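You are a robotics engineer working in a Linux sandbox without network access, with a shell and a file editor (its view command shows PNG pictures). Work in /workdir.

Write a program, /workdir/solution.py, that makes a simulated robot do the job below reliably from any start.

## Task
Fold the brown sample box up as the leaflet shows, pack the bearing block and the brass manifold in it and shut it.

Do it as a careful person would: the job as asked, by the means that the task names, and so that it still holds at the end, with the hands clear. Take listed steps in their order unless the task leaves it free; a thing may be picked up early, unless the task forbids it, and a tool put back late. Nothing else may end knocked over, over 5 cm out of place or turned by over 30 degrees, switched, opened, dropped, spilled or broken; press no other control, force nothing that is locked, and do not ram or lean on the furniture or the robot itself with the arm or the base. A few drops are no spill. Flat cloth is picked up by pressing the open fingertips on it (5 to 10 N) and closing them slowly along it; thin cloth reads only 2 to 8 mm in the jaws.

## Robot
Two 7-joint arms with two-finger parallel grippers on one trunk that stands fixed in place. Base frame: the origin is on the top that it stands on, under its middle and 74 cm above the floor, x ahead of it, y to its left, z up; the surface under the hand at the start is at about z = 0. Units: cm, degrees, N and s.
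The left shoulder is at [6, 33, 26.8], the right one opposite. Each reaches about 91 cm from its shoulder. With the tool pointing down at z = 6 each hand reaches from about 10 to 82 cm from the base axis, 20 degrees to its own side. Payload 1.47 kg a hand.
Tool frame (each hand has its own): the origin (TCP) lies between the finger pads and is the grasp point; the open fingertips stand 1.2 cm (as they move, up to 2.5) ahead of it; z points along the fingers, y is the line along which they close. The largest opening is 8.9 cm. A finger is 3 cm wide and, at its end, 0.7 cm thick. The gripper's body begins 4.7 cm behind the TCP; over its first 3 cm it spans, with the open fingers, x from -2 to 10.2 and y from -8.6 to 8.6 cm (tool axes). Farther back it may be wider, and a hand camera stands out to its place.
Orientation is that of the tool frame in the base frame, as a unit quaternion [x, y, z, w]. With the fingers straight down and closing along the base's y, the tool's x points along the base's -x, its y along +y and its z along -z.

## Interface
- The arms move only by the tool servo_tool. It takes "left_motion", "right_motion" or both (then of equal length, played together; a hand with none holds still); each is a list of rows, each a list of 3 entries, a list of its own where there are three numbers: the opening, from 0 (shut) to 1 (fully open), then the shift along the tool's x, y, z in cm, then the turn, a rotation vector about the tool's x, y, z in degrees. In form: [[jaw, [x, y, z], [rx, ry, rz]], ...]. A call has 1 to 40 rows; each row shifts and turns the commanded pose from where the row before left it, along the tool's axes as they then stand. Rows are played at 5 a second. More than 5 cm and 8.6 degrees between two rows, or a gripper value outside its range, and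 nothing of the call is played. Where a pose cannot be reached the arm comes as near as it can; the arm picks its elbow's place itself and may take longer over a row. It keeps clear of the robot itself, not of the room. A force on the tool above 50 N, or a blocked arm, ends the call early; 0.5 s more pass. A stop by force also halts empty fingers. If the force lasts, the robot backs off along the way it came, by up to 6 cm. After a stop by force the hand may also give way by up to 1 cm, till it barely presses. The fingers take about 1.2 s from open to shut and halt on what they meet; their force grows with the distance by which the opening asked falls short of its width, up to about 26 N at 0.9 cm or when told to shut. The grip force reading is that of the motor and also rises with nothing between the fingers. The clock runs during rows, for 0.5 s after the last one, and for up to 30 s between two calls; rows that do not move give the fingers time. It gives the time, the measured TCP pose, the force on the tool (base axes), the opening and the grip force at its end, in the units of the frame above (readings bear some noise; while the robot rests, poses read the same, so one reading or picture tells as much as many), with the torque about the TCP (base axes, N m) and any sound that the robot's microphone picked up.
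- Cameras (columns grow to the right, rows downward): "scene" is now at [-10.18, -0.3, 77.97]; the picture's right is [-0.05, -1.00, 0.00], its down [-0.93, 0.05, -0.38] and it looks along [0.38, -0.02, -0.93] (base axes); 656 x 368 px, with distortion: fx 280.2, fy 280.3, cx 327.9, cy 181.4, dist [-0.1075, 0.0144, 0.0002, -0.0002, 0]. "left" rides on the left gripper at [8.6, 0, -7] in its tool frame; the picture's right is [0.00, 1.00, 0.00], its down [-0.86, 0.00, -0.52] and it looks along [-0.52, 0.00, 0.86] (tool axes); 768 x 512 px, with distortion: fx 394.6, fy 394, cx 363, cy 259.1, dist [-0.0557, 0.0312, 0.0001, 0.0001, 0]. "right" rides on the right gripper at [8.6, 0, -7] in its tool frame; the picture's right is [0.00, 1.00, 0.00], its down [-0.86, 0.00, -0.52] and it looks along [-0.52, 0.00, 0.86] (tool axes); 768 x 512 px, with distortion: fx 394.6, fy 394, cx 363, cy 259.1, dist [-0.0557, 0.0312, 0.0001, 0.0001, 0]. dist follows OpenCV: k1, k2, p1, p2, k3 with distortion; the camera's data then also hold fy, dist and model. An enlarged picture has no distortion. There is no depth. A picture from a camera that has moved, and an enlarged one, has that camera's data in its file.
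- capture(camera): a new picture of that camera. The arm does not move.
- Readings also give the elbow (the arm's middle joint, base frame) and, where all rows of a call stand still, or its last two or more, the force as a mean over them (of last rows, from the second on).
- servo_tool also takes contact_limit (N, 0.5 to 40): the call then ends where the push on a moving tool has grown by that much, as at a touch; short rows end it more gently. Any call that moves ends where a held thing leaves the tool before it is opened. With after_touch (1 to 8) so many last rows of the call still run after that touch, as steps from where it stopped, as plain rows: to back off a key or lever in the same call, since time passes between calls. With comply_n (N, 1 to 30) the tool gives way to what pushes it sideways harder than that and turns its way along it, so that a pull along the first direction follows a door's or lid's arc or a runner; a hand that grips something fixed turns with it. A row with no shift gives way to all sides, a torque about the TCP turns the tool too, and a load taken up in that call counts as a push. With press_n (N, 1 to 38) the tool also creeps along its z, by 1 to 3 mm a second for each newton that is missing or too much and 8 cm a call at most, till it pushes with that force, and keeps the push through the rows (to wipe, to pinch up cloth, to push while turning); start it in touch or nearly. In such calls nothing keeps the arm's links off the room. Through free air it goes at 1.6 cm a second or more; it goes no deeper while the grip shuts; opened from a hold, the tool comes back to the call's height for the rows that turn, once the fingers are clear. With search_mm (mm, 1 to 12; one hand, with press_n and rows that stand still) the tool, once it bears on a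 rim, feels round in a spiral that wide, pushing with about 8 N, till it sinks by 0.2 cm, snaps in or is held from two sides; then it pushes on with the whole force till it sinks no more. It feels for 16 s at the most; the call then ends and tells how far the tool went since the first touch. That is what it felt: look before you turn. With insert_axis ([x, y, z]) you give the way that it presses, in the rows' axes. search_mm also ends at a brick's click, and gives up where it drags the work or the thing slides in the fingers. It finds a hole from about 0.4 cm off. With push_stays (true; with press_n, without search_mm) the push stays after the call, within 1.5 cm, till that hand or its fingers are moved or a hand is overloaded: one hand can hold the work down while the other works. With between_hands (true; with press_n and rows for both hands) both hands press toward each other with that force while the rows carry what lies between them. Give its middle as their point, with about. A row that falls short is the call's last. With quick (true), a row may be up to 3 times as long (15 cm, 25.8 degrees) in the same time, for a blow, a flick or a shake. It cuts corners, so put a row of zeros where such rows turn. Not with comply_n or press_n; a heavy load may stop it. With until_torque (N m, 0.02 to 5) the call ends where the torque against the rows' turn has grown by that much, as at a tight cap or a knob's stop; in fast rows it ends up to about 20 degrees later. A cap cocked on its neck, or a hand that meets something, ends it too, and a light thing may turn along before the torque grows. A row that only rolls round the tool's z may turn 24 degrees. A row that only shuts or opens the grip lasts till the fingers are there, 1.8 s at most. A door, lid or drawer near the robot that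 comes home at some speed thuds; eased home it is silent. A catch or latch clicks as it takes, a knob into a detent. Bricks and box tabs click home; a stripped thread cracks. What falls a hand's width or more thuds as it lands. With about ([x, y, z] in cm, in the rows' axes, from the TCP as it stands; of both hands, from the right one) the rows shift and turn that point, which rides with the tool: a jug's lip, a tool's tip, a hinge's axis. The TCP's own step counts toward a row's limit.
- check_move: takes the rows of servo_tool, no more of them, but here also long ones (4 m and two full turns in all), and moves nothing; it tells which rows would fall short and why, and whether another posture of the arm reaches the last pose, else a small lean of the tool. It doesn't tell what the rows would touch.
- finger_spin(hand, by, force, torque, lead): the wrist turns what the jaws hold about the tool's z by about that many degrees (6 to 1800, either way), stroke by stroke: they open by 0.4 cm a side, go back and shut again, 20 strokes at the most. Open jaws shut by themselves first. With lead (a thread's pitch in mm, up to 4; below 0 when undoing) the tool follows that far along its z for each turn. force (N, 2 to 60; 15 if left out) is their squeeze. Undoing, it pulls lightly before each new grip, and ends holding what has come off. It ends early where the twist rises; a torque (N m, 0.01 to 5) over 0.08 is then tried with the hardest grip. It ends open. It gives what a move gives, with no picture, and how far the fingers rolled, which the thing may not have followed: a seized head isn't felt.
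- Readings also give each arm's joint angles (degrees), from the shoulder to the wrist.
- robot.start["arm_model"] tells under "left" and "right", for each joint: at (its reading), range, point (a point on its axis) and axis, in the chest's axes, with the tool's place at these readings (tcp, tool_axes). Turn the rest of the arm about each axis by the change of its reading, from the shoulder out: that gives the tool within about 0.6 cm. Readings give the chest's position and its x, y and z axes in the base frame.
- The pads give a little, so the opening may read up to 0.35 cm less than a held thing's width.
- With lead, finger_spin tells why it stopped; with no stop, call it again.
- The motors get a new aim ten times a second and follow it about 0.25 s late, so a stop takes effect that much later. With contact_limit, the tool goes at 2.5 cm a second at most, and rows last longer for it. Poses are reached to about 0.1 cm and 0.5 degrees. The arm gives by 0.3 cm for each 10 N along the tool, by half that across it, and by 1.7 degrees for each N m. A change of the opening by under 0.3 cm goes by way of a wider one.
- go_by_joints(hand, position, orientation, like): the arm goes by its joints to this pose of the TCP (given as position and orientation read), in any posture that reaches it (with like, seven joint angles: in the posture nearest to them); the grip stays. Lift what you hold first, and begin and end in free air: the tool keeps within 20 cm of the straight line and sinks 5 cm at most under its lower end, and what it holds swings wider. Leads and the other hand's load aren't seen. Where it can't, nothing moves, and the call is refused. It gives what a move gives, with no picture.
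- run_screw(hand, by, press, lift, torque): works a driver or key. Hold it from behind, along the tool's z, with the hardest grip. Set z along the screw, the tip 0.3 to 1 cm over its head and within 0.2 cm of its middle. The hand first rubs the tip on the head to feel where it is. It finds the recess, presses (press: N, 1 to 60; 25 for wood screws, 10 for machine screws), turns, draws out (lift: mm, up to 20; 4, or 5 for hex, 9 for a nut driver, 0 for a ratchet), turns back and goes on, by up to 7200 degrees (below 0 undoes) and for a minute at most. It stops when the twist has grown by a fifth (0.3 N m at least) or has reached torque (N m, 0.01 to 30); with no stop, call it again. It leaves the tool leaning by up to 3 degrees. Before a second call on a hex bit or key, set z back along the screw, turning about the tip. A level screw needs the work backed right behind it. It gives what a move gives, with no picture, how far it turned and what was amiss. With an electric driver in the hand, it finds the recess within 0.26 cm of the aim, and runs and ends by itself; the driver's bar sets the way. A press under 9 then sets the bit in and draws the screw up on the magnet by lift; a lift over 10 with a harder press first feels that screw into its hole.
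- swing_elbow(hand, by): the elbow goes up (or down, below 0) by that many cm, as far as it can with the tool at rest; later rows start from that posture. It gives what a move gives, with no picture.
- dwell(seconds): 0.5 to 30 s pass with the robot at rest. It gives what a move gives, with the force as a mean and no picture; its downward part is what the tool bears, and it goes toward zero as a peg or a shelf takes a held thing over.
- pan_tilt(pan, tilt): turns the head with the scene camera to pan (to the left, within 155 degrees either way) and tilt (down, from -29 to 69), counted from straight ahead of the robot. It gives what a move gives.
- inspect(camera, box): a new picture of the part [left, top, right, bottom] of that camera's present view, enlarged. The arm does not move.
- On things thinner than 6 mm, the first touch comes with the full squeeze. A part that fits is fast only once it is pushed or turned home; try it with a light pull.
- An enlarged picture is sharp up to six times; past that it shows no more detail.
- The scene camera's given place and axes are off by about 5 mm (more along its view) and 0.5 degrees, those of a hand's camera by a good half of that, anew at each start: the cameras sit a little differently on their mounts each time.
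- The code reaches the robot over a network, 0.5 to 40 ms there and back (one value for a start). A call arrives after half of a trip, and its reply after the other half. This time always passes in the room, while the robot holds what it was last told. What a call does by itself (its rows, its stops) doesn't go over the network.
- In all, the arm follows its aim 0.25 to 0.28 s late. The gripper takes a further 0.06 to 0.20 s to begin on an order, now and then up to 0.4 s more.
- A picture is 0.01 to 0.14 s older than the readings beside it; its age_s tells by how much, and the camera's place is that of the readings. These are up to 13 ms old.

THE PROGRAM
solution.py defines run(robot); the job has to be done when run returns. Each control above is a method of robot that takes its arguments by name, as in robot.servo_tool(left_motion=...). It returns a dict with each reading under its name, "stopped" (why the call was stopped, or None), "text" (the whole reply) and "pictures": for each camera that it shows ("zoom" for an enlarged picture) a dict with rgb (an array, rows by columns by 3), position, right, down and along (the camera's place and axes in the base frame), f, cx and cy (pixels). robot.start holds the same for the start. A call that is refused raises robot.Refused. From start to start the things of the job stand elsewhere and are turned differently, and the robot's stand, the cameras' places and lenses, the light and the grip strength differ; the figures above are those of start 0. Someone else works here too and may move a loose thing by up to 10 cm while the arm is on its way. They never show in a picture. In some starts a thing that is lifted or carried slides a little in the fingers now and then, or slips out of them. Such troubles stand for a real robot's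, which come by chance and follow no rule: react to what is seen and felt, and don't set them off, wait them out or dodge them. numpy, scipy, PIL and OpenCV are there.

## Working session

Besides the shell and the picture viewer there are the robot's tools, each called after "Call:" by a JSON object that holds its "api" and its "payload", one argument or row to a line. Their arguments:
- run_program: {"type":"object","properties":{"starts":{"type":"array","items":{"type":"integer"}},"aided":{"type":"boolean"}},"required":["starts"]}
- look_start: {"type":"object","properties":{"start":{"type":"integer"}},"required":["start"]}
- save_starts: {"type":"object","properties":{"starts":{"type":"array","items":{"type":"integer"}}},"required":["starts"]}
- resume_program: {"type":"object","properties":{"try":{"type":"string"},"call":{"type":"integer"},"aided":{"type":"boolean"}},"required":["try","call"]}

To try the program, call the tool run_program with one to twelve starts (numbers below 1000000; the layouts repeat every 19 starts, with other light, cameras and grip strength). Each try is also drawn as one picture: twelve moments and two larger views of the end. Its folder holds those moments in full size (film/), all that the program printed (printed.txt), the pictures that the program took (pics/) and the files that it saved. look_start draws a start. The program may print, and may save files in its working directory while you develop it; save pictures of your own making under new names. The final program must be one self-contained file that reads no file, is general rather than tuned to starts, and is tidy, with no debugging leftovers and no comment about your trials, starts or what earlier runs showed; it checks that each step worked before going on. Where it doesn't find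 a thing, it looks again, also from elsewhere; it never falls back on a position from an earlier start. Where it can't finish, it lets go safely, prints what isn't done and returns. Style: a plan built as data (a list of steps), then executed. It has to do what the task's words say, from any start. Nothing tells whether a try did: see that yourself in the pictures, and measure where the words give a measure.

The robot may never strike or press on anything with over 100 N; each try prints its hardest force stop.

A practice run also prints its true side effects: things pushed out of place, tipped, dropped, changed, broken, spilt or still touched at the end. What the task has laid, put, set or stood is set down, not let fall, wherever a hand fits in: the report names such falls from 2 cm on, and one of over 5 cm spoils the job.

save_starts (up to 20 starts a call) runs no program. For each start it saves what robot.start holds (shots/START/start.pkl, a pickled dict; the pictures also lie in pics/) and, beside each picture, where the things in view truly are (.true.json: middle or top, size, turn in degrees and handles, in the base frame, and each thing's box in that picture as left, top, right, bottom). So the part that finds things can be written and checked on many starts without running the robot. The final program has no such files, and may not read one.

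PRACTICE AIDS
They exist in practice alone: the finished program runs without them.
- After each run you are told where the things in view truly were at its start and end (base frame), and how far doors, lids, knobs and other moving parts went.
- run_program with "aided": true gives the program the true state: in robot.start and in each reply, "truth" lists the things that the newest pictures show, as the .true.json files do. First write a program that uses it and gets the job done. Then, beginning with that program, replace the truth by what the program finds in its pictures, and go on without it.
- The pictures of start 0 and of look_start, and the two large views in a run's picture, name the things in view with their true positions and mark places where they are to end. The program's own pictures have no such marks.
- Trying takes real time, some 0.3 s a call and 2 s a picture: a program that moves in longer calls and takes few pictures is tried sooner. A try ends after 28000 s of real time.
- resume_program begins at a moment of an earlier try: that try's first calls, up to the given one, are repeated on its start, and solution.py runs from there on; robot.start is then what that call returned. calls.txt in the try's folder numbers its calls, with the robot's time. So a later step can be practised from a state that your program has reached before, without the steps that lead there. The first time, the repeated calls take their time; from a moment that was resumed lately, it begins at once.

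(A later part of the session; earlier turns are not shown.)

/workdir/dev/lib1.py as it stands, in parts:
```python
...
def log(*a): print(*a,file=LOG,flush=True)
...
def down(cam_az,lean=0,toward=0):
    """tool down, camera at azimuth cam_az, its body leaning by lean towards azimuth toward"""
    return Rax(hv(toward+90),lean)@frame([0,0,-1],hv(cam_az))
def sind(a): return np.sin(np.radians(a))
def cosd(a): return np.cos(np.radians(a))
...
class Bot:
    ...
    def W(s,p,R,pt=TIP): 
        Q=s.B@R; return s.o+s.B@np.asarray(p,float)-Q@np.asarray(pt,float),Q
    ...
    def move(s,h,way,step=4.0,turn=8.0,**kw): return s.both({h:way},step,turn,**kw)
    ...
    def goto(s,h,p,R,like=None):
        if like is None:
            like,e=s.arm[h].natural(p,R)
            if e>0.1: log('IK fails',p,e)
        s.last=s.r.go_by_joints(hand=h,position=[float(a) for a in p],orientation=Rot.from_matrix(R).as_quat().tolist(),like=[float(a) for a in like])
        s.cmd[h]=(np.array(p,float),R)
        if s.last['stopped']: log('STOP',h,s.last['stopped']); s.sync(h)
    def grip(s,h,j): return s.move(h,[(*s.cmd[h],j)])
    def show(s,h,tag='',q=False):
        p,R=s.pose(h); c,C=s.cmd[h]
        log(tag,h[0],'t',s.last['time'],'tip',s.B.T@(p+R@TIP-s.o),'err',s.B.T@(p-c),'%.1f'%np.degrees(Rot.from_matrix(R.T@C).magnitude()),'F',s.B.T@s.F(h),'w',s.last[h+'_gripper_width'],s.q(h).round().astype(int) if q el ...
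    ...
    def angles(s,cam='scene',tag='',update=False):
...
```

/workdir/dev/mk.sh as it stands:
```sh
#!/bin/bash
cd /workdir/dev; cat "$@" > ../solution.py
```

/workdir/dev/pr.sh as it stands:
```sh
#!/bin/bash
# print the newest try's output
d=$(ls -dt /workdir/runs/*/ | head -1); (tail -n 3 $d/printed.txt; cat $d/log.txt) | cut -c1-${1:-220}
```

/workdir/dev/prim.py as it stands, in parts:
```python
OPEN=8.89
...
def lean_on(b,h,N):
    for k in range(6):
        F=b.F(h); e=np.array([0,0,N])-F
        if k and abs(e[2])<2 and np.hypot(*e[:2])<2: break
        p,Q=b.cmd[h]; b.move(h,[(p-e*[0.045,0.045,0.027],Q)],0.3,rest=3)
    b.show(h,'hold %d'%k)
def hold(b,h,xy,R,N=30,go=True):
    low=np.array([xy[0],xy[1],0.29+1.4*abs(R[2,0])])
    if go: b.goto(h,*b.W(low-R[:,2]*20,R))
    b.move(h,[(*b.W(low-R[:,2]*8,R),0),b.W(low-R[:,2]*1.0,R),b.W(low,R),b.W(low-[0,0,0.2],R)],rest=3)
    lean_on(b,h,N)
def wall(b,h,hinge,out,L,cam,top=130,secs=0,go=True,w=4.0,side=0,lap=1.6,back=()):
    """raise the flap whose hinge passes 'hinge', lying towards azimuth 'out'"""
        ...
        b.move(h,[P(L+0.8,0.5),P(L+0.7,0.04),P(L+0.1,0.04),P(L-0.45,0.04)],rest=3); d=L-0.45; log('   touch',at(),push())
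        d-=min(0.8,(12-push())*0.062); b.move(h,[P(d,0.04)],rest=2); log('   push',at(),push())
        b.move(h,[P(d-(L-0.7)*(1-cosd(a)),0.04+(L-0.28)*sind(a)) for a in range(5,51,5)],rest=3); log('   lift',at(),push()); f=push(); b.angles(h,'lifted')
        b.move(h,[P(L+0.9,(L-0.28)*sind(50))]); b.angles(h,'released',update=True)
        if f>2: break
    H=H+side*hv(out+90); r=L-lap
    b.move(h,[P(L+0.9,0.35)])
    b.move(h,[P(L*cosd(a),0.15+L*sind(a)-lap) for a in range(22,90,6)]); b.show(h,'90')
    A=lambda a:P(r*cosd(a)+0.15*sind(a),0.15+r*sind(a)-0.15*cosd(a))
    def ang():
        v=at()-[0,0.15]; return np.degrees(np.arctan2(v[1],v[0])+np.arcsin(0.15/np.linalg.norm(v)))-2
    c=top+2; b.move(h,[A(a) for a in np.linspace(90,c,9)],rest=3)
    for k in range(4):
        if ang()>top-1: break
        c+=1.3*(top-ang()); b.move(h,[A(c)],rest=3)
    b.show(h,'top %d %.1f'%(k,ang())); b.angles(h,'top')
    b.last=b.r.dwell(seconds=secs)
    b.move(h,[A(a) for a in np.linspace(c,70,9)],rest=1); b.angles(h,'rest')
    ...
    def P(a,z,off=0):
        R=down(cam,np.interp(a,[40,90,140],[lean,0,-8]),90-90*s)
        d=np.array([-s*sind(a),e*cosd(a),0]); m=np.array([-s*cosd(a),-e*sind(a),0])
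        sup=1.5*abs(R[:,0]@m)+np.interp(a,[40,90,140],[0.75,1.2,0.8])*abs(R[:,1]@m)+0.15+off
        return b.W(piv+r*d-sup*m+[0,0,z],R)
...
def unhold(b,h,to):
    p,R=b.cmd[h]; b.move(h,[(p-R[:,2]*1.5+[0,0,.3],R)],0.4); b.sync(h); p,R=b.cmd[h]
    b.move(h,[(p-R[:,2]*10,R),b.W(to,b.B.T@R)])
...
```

Call:
{"api": "resume_program", "payload": {
  "try": "039_start13",
  "call": 185,
  "aided": true
}}

```text
start 13: the program ran to its end; ended at 311 s after 34 calls; force stops 0; side effects: sb box is still touched; picture: runs/040_start13/film.png
truly, at the start (base frame, cm): brown sample box middle [15.6, -2.5, 0.2], turned 7.0 degrees; bearing block middle [56.1, -35.2, 0.9], turned -60.0 degrees; brown sample box inside top [15.6, -2.4, 0.3], turned 7.0 degrees; brass manifold middle [26.1, 29.0, 0.9], turned -147.0 degrees; leaflet middle [44.9, 3.0, 13.3], turned -92.0 degrees; brown sample box right back ear middle [25.6, 9.5, 0.2], turned to 0.0 degrees (shut 90.0, open 0.0); stapler arm middle [39.5, -30.9, 4.1], turned to -0.0 degrees (shut 0.0, open 9.0); brown sample box right side middle [26.9, -1.1, 0.2], turned to -0.0 degrees (shut 90.0, open 0.0); brown sample box right front ear middle [28.2, -11.8, 0.2], turned to -0.0 degrees (shut 90.0, open 0.0); brown sample box right lid wing middle [23.1, 20.2, 0.2], turned to 0.0 degrees (shut 90.0, open 0.0); stapler middle [39.5, -31.0, 1.6], turned 77.0 degrees; brown sample box back wall middle [14.2, 8.3, 0.2], turned to -0.0 degrees (shut 90.0, open 0.0); brown sample box inner wall middle [17.7, -19.5, 0.2], turned to -0.0 degrees (shut 90.0, open 0.0); brown sample box wall top middle [17.3, -16.5, 0.2], turned to -0.0 degrees (shut 90.0, open 0.0); brown sample box front wall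 middle [16.9, -13.4, 0.2], turned to -0.0 degrees (shut 90.0, open 0.0); brown sample box lid middle [12.9, 18.6, 0.2], turned to 0.0 degrees (shut 90.0, open 0.0)
truly, at the end (base frame, cm): brown sample box middle [26.9, -3.2, 0.2], turned 1.0 degrees; brown sample box inside top [26.9, -3.0, 0.3], turned 1.0 degrees; brass manifold middle [27.0, 45.9, 0.9], turned -120.0 degrees; brown sample box back wall middle [26.7, 7.7, 0.2], turned to 0.0 degrees (shut 90.0, open 0.0); brown sample box right back ear middle [32.6, 4.8, 3.0], turned to 88.2 degrees (shut 90.0, open 0.0); brown sample box left back ear middle [21.0, 4.5, 3.0], turned to 90.0 degrees (shut 90.0, open 0.0); brown sample box wall top middle [27.0, -11.0, 5.7], turned to 75.8 degrees (shut 90.0, open 0.0); brown sample box right side middle [35.6, -3.0, 2.9], turned to 88.5 degrees (shut 90.0, open 0.0); brown sample box left side middle [18.2, -3.4, 2.9], turned to 88.5 degrees (shut 90.0, open 0.0); brown sample box inner wall middle [27.0, -10.7, 3.1], turned to 103.3 degrees (shut 90.0, open 0.0); brown sample box front wall middle [27.1, -11.4, 2.9], turned to 89.7 degrees (shut 90.0, open 0.0); brown sample box right front ear middle [32.8, -10.9, 3.0], turned to 89.6 degrees (shut 90.0, open 0.0); brown sample box left front ear middle [21.3, -11.1, 3.0], turned to 89.6 degrees (shut 90.0, open 0.0); brown sample box lid middle [26.5, 18.1, 0.2], turned to -0.0 degrees (shut 90.0, open 0.0); brown sample box left lid wing middle [16.2, 18.3, 0.2], turned to 0.1 degrees (shut 90.0, open 0.0); brown sample box lid flap middle [26.3, 28.1, 0.2], turned to 0.0 degrees (shut 90.0, open 0.0)
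truly, parts that move: brown sample box right back ear turns from 90 (shut) to 0 (open) degrees: 0 at the start, 0 to 88.4 on the way, 88.2 at the end; stapler arm turns from 0 (shut) to 9 (open) degrees: -0 at the start, -0 to -0 on the way, -0 at the end; brown sample box right side turns from 90 (shut) to 0 (open) degrees: -0 at the start, -0 to 90.4 on the way, 88.5 at the end; brown sample box right front ear turns from 90 (shut) to 0 (open) degrees: -0 at the start, -0 to 94.3 on the way, 89.6 at the end; brown sample box right lid wing turns from 90 (shut) to 0 (open) degrees: 0 at the start, 0 to 0 on the way, 0 at the end; brown sample box back wall turns from 90 (shut) to 0 (open) degrees: -0 at the start, -0 to 1.8 on the way, 0 at the end; brown sample box inner wall turns from 90 (shut) to 0 (open) degrees: -0 at the start, -0 to 109.9 on the way, 103.3 at the end; brown sample box wall top turns from 90 (shut) to 0 (open) degrees: -0 at the start, -0 to 98 on the way, 75.8 at the end
```

```bash
cd /workdir/dev; ./pr.sh 170
```

```text
  [1]  ([27.0, -3.2, 0.1], 1.0, 0) rbe=88.3 lbe=90.1 iw=27.9 wt=56.5 rs=86.8 ls=86.2 fw=51.9 rfe=88.6 lfe=87.5
  [2] round ([27.0, -3.2, 0.1], 1.0, 0) fw=40.7
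wall r t 289.8 tip [-0.06 -4.85  4.47] err [-0.05  0.01 -0.05] 0.2 F [-0.64 -2.09 -2.2 ] w 7.08 
  [3]  ([27.0, -3.2, 0.1], 1.0, 0) wt=56 fw=88.4 lfe=89.9 rfe=89.4
squeeze r t 291.4 tip [-0.   -5.64  4.69] err [-0.   -0.04 -0.07] 0.5 F [-0.89 -5.09  0.4 ] w 6.03 
  [4]  ([27.0, -3.2, 0.1], 1.0, 0) iw=38.2 wt=50.4 fw=85.8 lfe=89.1
3.7 r t 293.1 tip [-0.01 -5.61  4.3 ] err [-0.    0.05  0.59] 1.1 F [-3.21 -6.14 16.5 ] w 5.98 
  [5]  ([27.0, -3.2, 0.1], 1.0, 0) iw=40.8 wt=52.2
2.7 r t 294.9 tip [ 0.02 -5.74  3.06] err [0.03 0.03 0.36] 0.7 F [-2.49 -5.16 10.2 ] w 5.8 
  [6]  ([27.0, -3.2, 0.1], 1.0, 0) iw=47 wt=61.2 fw=84.3 rfe=89
1.8 r t 296.6 tip [ 0.02 -5.83  2.03] err [0.02 0.23 0.21] 0.4 F [-0.77  1.51  4.  ] w 5.32 
  [7]  ([27.0, -3.2, 0.1], 1.0, 0) iw=59.2 wt=61.7 fw=84.9 ls=86.6
1.0 r t 298.2 tip [ 0.01 -6.28  0.97] err [ 0.01  0.2  -0.07] 0.7 F [ 1.39  4.98 -1.6 ] w 4.35 
  [8]  ([26.9, -3.3, 0.2], 1.0, 0) iw=87.3 fw=86.7 wt=49.7
0.45 r t 299.8 tip [ 0.   -7.2   0.45] err [ 0.   -0.21 -0.07] 0.8 F [ 0.07 -7.6  -0.3 ] w 2.42 
  [9]  ([26.9, -3.3, 0.2], 1.0, 0) iw=92.6 fw=88.8 wt=71.4 rfe=89.5 lfe=89.5 rs=87.9 ls=87.9
0.45 r t 301.1 tip [-0.03 -7.49  0.41] err [-0.02 -0.13 -0.09] 0.2 F [-0.98 -4.48 -1.2 ] w 1.72 
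  [10]  ([26.9, -3.2, 0.1], 1.0, 0) iw=98.1 fw=89.2 wt=73.6
   >> stopped in row 5 (right hand): the held thing left the tool; the commanded pose is now the measured one
1.0 r t 303.3 tip [ 0.01 -7.5   1.08] err [0. 0. 0.] 0.0 F [-0.04 -2.3   1.2 ] w 1.45 
  [11]  ([26.9, -3.1, 0.2], 1.0, 0) iw=101.5 wt=71.8 rs=88.3 ls=88.3
1.6 r t 304.9 tip [-0.01 -7.83  1.56] err [-0.01  0.05 -0.08] 0.7 F [ 0.03  1.5  -3.7 ] w 0.97 
  [12]  ([26.9, -3.2, 0.4], 1.0, 2) iw=109.9 fw=89.9 wt=70.2 bw=1.8
pinch r t 305.6 tip [ 0.   -7.83  1.56] err [ 0.    0.05 -0.08] 0.7 F [ 0.83  1.49 -4.  ] w 0.97 
  [13]  ([26.9, -3.2, 0.4], 1.0, 2) 
press r t 307.4 tip [ 0.03 -7.83  1.07] err [0.03 0.03 0.23] 0.3 F [-1.87 -3.97  7.5 ] w 0.92 
  [14]  ([26.9, -3.2, 0.2], 1.0, 0) iw=108.2 wt=71.9 bw=0
  [15] open ([26.9, -3.2, 0.2], 1.0, 0) iw=103.8 wt=75.2
  [17] rest ([26.9, -3.2, 0.2], 1.0, 0) wt=75.8 iw=103.3
```

```bash
cd /workdir/dev
tail -n 2 ../runs/040*/calls.txt; cat > e9.py <<'E'
def run(robot):
    b=Bot(robot); h='right'; b.angles(h,update=True); log(list(robot.start.keys()))
    R=down(0)
    for x in (0,):
        b.move(h,[(*b.W([x,-7.7,8],R),0),b.W([x,-7.7,6.2],R)],rest=4)
        for z in (5.7,5.4,5.1):
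            b.move(h,[b.W([x,-7.7,z],R)],0.2,rest=3); b.show(h,z); b.angles(h); log({k:v for k,v in b.last.items() if 'sound' in k or 'hear' in k})
        log(b.last['text'])
        b.last=robot.dwell(seconds=6)
        b.move(h,[b.W([x,-7.7,9],R)],1); b.angles(h)
    b.goto(h,*b.W([0,-2,16],down(0))); b.move(h,[b.W([0,-4,12],down(0,15,90))]); b.angles(h)
E
./mk.sh lib1.py kin0.py prim.py e9.py; sed -i 's/    b.goto(h,\*b.W(\[0,-2,16\].*//' ../solution.py
```

```text
218 311.4 s capture
219 311.4 s capture
```

Call:
{"api": "resume_program", "payload": {
  "try": "040_start13",
  "call": 218,
  "aided": true
}}

```text
start 13: the program ran to its end; ended at 326 s after 11 calls; force stops 0; side effects: sb box is still touched; picture: runs/041_start13/film.png
truly, at the start (base frame, cm): brown sample box middle [15.6, -2.5, 0.2], turned 7.0 degrees; bearing block middle [56.1, -35.2, 0.9], turned -60.0 degrees; brown sample box inside top [15.6, -2.4, 0.3], turned 7.0 degrees; brass manifold middle [26.1, 29.0, 0.9], turned -147.0 degrees; leaflet middle [44.9, 3.0, 13.3], turned -92.0 degrees; brown sample box right back ear middle [25.6, 9.5, 0.2], turned to 0.0 degrees (shut 90.0, open 0.0); stapler arm middle [39.5, -30.9, 4.1], turned to -0.0 degrees (shut 0.0, open 9.0); brown sample box right side middle [26.9, -1.1, 0.2], turned to -0.0 degrees (shut 90.0, open 0.0); brown sample box right front ear middle [28.2, -11.8, 0.2], turned to -0.0 degrees (shut 90.0, open 0.0); brown sample box right lid wing middle [23.1, 20.2, 0.2], turned to 0.0 degrees (shut 90.0, open 0.0); stapler middle [39.5, -31.0, 1.6], turned 77.0 degrees; brown sample box back wall middle [14.2, 8.3, 0.2], turned to -0.0 degrees (shut 90.0, open 0.0); brown sample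 box inner wall middle [17.7, -19.5, 0.2], turned to -0.0 degrees (shut 90.0, open 0.0); brown sample box wall top middle [17.3, -16.5, 0.2], turned to -0.0 degrees (shut 90.0, open 0.0); brown sample box front wall middle [16.9, -13.4, 0.2], turned to -0.0 degrees (shut 90.0, open 0.0); brown sample box lid middle [12.9, 18.6, 0.2], turned to 0.0 degrees (shut 90.0, open 0.0)
truly, at the end (base frame, cm): brown sample box middle [26.9, -3.2, 0.2], turned 1.0 degrees; brown sample box inside top [26.9, -3.0, 0.3], turned 1.0 degrees; brass manifold middle [27.0, 45.9, 0.9], turned -120.0 degrees; brown sample box back wall middle [26.7, 7.8, 0.2], turned to 0.0 degrees (shut 90.0, open 0.0); brown sample box right back ear middle [32.5, 4.8, 3.0], turned to 88.2 degrees (shut 90.0, open 0.0); brown sample box wall top middle [27.1, -11.0, 5.7], turned to 86.2 degrees (shut 90.0, open 0.0); brown sample box left back ear middle [21.0, 4.5, 3.0], turned to 90.0 degrees (shut 90.0, open 0.0); brown sample box inner wall middle [27.1, -10.6, 3.0], turned to 93.0 degrees (shut 90.0, open 0.0); brown sample box front wall middle [27.1, -11.4, 2.9], turned to 89.5 degrees (shut 90.0, open 0.0); brown sample box right front ear middle [32.8, -10.9, 3.0], turned to 89.6 degrees (shut 90.0, open 0.0); brown sample box right side middle [35.6, -3.0, 2.9], turned to 89.1 degrees (shut 90.0, open 0.0); brown sample box left side middle [18.2, -3.3, 2.9], turned to 89.1 degrees (shut 90.0, open 0.0); brown sample box lid middle [26.5, 18.2, 0.2], turned to -0.0 degrees (shut 90.0, open 0.0); brown sample box left lid wing middle [16.2, 18.3, 0.2], turned to 0.1 degrees (shut 90.0, open 0.0); stapler arm middle [39.5, -30.9, 4.1], turned to -0.0 degrees (shut 0.0, open 9.0); stapler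 middle [39.5, -31.0, 1.6], turned 77.0 degrees
truly, parts that move: brown sample box right back ear turns from 90 (shut) to 0 (open) degrees: 0 at the start, 0 to 88.3 on the way, 88.2 at the end; stapler arm turns from 0 (shut) to 9 (open) degrees: -0 at the start, -0 to -0 on the way, -0 at the end; brown sample box right side turns from 90 (shut) to 0 (open) degrees: -0 at the start, -0 to 89.1 on the way, 89.1 at the end; brown sample box right front ear turns from 90 (shut) to 0 (open) degrees: -0 at the start, -0 to 90.8 on the way, 89.6 at the end; brown sample box right lid wing turns from 90 (shut) to 0 (open) degrees: 0 at the start, 0 to 0 on the way, 0 at the end; brown sample box back wall turns from 90 (shut) to 0 (open) degrees: -0 at the start, -0 to 1.8 on the way, 0 at the end; brown sample box inner wall turns from 90 (shut) to 0 (open) degrees: -0 at the start, -0 to 109.9 on the way, 93 at the end; brown sample box wall top turns from 90 (shut) to 0 (open) degrees: -0 at the start, -0 to 86.2 on the way, 86.2 at the end
```

```bash
cd /workdir/dev; ./pr.sh 400
```

```text
  [1]  ([26.9, -3.2, 0.2], 1.0, 0) rbe=88.2 lbe=90 wt=75.8 rs=88.5 ls=88.5 iw=103.3 fw=89.7 rfe=89.6
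['stopped', 'text', 'time', 'left_position', 'left_orientation', 'left_contact_force', 'left_moment', 'left_gripper_width', 'left_grasp_force', 'left_joint angles', 'left_elbow', 'right_position', 'right_orientation', 'right_contact_force', 'right_moment', 'right_gripper_width', 'right_grasp_force', 'right_joint angles', 'right_elbow', 'chest position', 'chest axes', 'head pan, tilt', 'taken', 'tr
   >> heard: click, click
5.7 r t 315.1 tip [-0.04 -7.67  5.85] err [-0.04  0.04  0.15] 0.2 F [-0.83 -1.59  4.5 ] w 0.01 
  [2]  ([26.9, -3.2, 0.2], 1.0, 0) wt=80.6 iw=98.6 rfe=90
{'heard': 'click, click'}
5.4 r t 316.7 tip [-0.02 -7.61  5.82] err [-0.02  0.1   0.42] 0.2 F [-2.06 -3.26 13.  ] w 0.01 
  [3]  ([26.9, -3.2, 0.2], 1.0, 0) wt=81.2 iw=98 fw=90.5 rfe=90.8
{}
5.1 r t 318.2 tip [-0.02 -7.58  5.77] err [-0.02  0.13  0.67] 0.2 F [-4.78 -4.32 17.2 ] w 0.01 
  [4]  ([26.9, -3.2, 0.2], 1.0, 0) wt=85 iw=94.2 rs=89 ls=89
{}
time: 318.2
left_position: [27.08, 3.27, 2.6]
left_orientation: [0.968, 0.007, 0.006, 0.251]
left_contact_force: [-0.3, 0.0, 4.5]
left_mean force: [0.0, -0.33, 4.18]
left_moment: [-0.08, 0.02, 0.03]
left_gripper_width: 0.01
left_grasp_force: 17.0
left_joint angles: [55.3, 4.0, 0.5, 154.4, 103.1, 15.5, -43.6]
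left_elbow: [10.0, 27.2, 55.33]
right_position: [27.01, -10.77, 8.22]
right_orientation: [1.0, 0.01, 0.0, 0.001]
right_contact_force: [-4.7, -4.4, 17.2]
right_mean force: [-4.01, -5.05, 18.47]
right_moment: [-0.15, 0.1, 0.09]
right_gripper_width: 0.01
right_grasp_force: 15.5
right_joint angles: [112.2, -40.4, -70.7, 157.0, -51.1, 52.0, 83.1]
right_elbow: [17.33, -47.51, 50.21]
right joints allow a turn about the tool's z of: [120.0, -270.0]
chest position: [-0.0, 0.0, 26.79]
chest axes: [[1.0, 0.0, 0.0002], [0.0, 1.0, -0.0001], [-0.0002, 0.0001, 1.0]]
head pan, tilt: [-8.4, 62.7]
  [5]  ([26.9, -3.2, 0.2], 1.0, 0) wt=86.2 iw=93 fw=89.5 rfe=89.6
```

```bash
cd /workdir/dev
tail -n 2 ../runs/041*/calls.txt; python3 - <<'E'
s=open('prim.py').read()
s=s.replace("    A=lambda a:P(r*cosd(a)+0.15*sind(a),0.15+r*sind(a)-0.15*cosd(a))\n","""    def A(a):
        Q=down(out+cam,6+max(0,a-130)*0.5,out); return b.W(H+o*(r*cosd(a)+0.15*sind(a))+Z*(0.15+r*sind(a)-0.15*cosd(a)),Q,pt)
""")
open('prim.py','w').write(s)
E
cat > e9.py <<'E'
def run(robot):
    b=Bot(robot); h='right'; b.angles(h,update=True)
    R=down(0); b.move(h,[(*b.W([0,-7.8,8],R),3/OPEN),b.W([0,-7.8,3],R)]); b.grip(h,0)
    unhold(b,'left',[0,14,14]); b.move(h,[b.W([0,-7.8,3.1],R),b.W([0,-20,3.1],R)],1.5); b.grip(h,2.5/OPEN); b.grip(h,2.5/OPEN); b.move(h,[b.W([0,-20,14],R)]); b.angles('left',update=True)
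    b.move('left',[b.W([8,34,14],down(90,6,0))])
    b.move(h,[b.W([0,10,14],down(0,18,-90))])
    hold(b,'right',(0,18.5),down(0,18,-90),go=False); b.angles('right',update=True); h='left'
    wall(b,h,(8.2,23.5),0,4.45,90,top=153,secs=6,go=False,lap=1.3)
    b.move(h,[b.W([0,36,9],down(0,6,90))]); lean_on(b,'right',30); b.angles(h,update=True)
    wall(b,h,(0,28.9),90,4.5,-90,top=165,secs=6,go=False,lap=1.3)
    b.move(h,[b.W([5,32,14],down(0,6,90))]);b.angles('scene')
E
./mk.sh lib1.py kin0.py prim.py e9.py
```

```text
228 326.1 s servo_tool
229 326.1 s capture
```

```bash
cd /workdir; ls; ls dev; cat dev/lib1.py
```

```text
dev
pics
runs
shots
solution.py
start0
v
e1.py
e2.py
e3.py
e4.py
e5.py
e6.py
e7.py
e8.py
e9.py
kin0.py
lib0.py
lib1.py
mk.sh
pr.sh
prim.py
sheet.py
t.py
t2.py
t3.py
vis.py
import cv2, numpy as np, time, pickle
from scipy.spatial.transform import Rotation as Rot
np.set_printoptions(precision=2,suppress=True,linewidth=160)
LOG=open('log.txt','w')
def log(*a): print(*a,file=LOG,flush=True)
def unit(v):
    v=np.asarray(v,float); return v/np.linalg.norm(v)
def Rz(a): return Rot.from_euler('z',a,degrees=True).as_matrix()
def Rax(ax,a): return Rot.from_rotvec(unit(ax)*np.radians(a)).as_matrix()
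def frame(z,x):
    z=unit(z); x=np.asarray(x,float); x=unit(x-z*(x@z)); return np.column_stack([x,np.cross(z,x),z])
def hv(a): return np.array([np.cos(np.radians(a)),np.sin(np.radians(a)),0])
def down(cam_az,lean=0,toward=0):
    """tool down, camera at azimuth cam_az, its body leaning by lean towards azimuth toward"""
    return Rax(hv(toward+90),lean)@frame([0,0,-1],hv(cam_az))
def sind(a): return np.sin(np.radians(a))
def cosd(a): return np.cos(np.radians(a))
TIP=np.array([0,0,2.45])
HANDS=('left','right')
class Bot:
    def __init__(s,robot):
        s.r=robot; s.last=robot.start; s.cmd={}
        s.jaw={h:min(1,max(0,robot.start[h+'_gripper_width']/8.89)) for h in HANDS}
        s.arm={h:Arm(robot.start,h) for h in HANDS}
        for h in HANDS:
            if s.jaw[h]<0.02: s.jaw[h]=0.
            s.sync(h,np.linalg.norm(s.F(h))>4)
        s.o=np.zeros(3); s.B=np.eye(3); s.k=0; s.old={}
    def setbox(s,c,yaw): s.o=np.array([c[0],c[1],0.]); s.B=Rz(yaw); s.yaw=yaw
    def W(s,p,R,pt=TIP): 
        Q=s.B@R; return s.o+s.B@np.asarray(p,float)-Q@np.asarray(pt,float),Q
    def sync(s,h,load=False):
        p,R=s.pose(h)
        if load: p=p-s.F(h)*0.03
        s.cmd[h]=(p,R)
    def pose(s,h): return np.array(s.last[h+'_position'],float),Rot.from_quat(s.last[h+'_orientation']).as_matrix()
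    def F(s,h): return np.array(s.last[h+'_contact_force'])
    def q(s,h): return np.array(s.last[h+'_joint angles'])
    def rows(s,h,way,step=4.0,turn=8.0):
        p,R=s.cmd[h]; out=[]
        for w in way:
            q,Q=np.asarray(w[0],float),w[1]; j=w[2] if len(w)>2 and w[2] is not None else s.jaw[h]
            rv=Rot.from_matrix(R.T@Q).as_rotvec()
            n=max(1,int(np.ceil(max(np.linalg.norm(q-p)/step,np.degrees(np.linalg.norm(rv))/turn)-1e-6)))
            d=(q-p)/n; dR=Rot.from_rotvec(rv/n).as_matrix()
            for i in range(n):
                out.append([float(j),(R.T@d).tolist(),np.degrees(rv/n).tolist()]); R=R@dR
            p=q; s.jaw[h]=j
        s.cmd[h]=(p,R)
        return out
    def both(s,ways,step=4.0,turn=8.0,rest=0,**kw):
        rows={h:s.rows(h,w,step,turn) for h,w in ways.items()}
        n=max(len(r) for r in rows.values())+rest
        for h in rows: rows[h]+=[[float(s.jaw[h]),[0,0,0],[0,0,0]]]*(n-len(rows[h]))
        for i in range(0,n,40):
            s.last=s.r.servo_tool(**{h+'_motion':r[i:i+40] for h,r in rows.items()},**kw)
            extra=[l for l in s.last['text'].split('\n') if not l.startswith(('time','left_','right_','chest','head','left joints','right joints','stops so far'))]
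            if extra: log('   >>',' | '.join(extra)[:330])
            if 'out of reach' in s.last['text'] or 'passed its limit' in s.last['text']:
                for h in rows: s.sync(h); s.show(h,'ABORT',True)
                s.angles(' '.join(list(rows)+['scene'])); raise RuntimeError('abort')
            if s.last['stopped']:
                for h in rows: s.sync(h)
                break
        for h in rows:
            if 'press_n' in kw or 'comply_n' in kw: s.sync(h,True)
        return s.last
    def move(s,h,way,step=4.0,turn=8.0,**kw): return s.both({h:way},step,turn,**kw)
    def shift(s,h,d,step=4.0,**kw): p,R=s.cmd[h]; return s.move(h,[(p+s.B@np.array(d,float),R)],step,**kw)
    def goto(s,h,p,R,like=None):
        if like is None:
            like,e=s.arm[h].natural(p,R)
            if e>0.1: log('IK fails',p,e)
        s.last=s.r.go_by_joints(hand=h,position=[float(a) for a in p],orientation=Rot.from_matrix(R).as_quat().tolist(),like=[float(a) for a in like])
        s.cmd[h]=(np.array(p,float),R)
        if s.last['stopped']: log('STOP',h,s.last['stopped']); s.sync(h)
    def grip(s,h,j): return s.move(h,[(*s.cmd[h],j)])
    def show(s,h,tag='',q=False):
        p,R=s.pose(h); c,C=s.cmd[h]
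        log(tag,h[0],'t',s.last['time'],'tip',s.B.T@(p+R@TIP-s.o),'err',s.B.T@(p-c),'%.1f'%np.degrees(Rot.from_matrix(R.T@C).magnitude()),'F',s.B.T@s.F(h),'w',s.last[h+'_gripper_width'],s.q(h).round().astype(int) if q else '')
    def pic(s,cam,name=None,box=None):
        r=s.r.capture(camera=cam) if box is None else s.r.inspect(camera=cam,box=box)
        p=r['pictures'][cam if box is None else 'zoom']; s.seen=r
        if name:
            cv2.imwrite(name+'.png',p['rgb'][:,:,::-1]); pickle.dump(dict(p,truth=r.get('truth')),open(name+'.pkl','wb'))
        return p
    def truth(s,r=None):
        return {t['name'].replace('brown sample ',''):t for t in (r or s.seen).get('truth',[])}
    def angles(s,cam='scene',tag='',update=False):
        T={}
        for c in cam.split(): s.k+=1; s.pic(c,'p%02d'%s.k); T.update(s.truth())
        b=T.get('box')
        if b and update: s.setbox(b['centre'],b['yaw'])
        log('  [%d]'%s.k,tag,b and (b['centre'],b['yaw'],b['tilt']),' '.join('%s=%g'%(''.join(w[0] for w in k[4:].split()),t['now']) for k,t in T.items() if 'now' in t and k.startswith('box') and abs(t['now']-s.old.get(k,0))>0.35))
        s.old.update({k:t['now'] for k,t in T.items() if 'now' in t and abs(t['now']-s.old.get(k,0))>0.35})
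        return T
```

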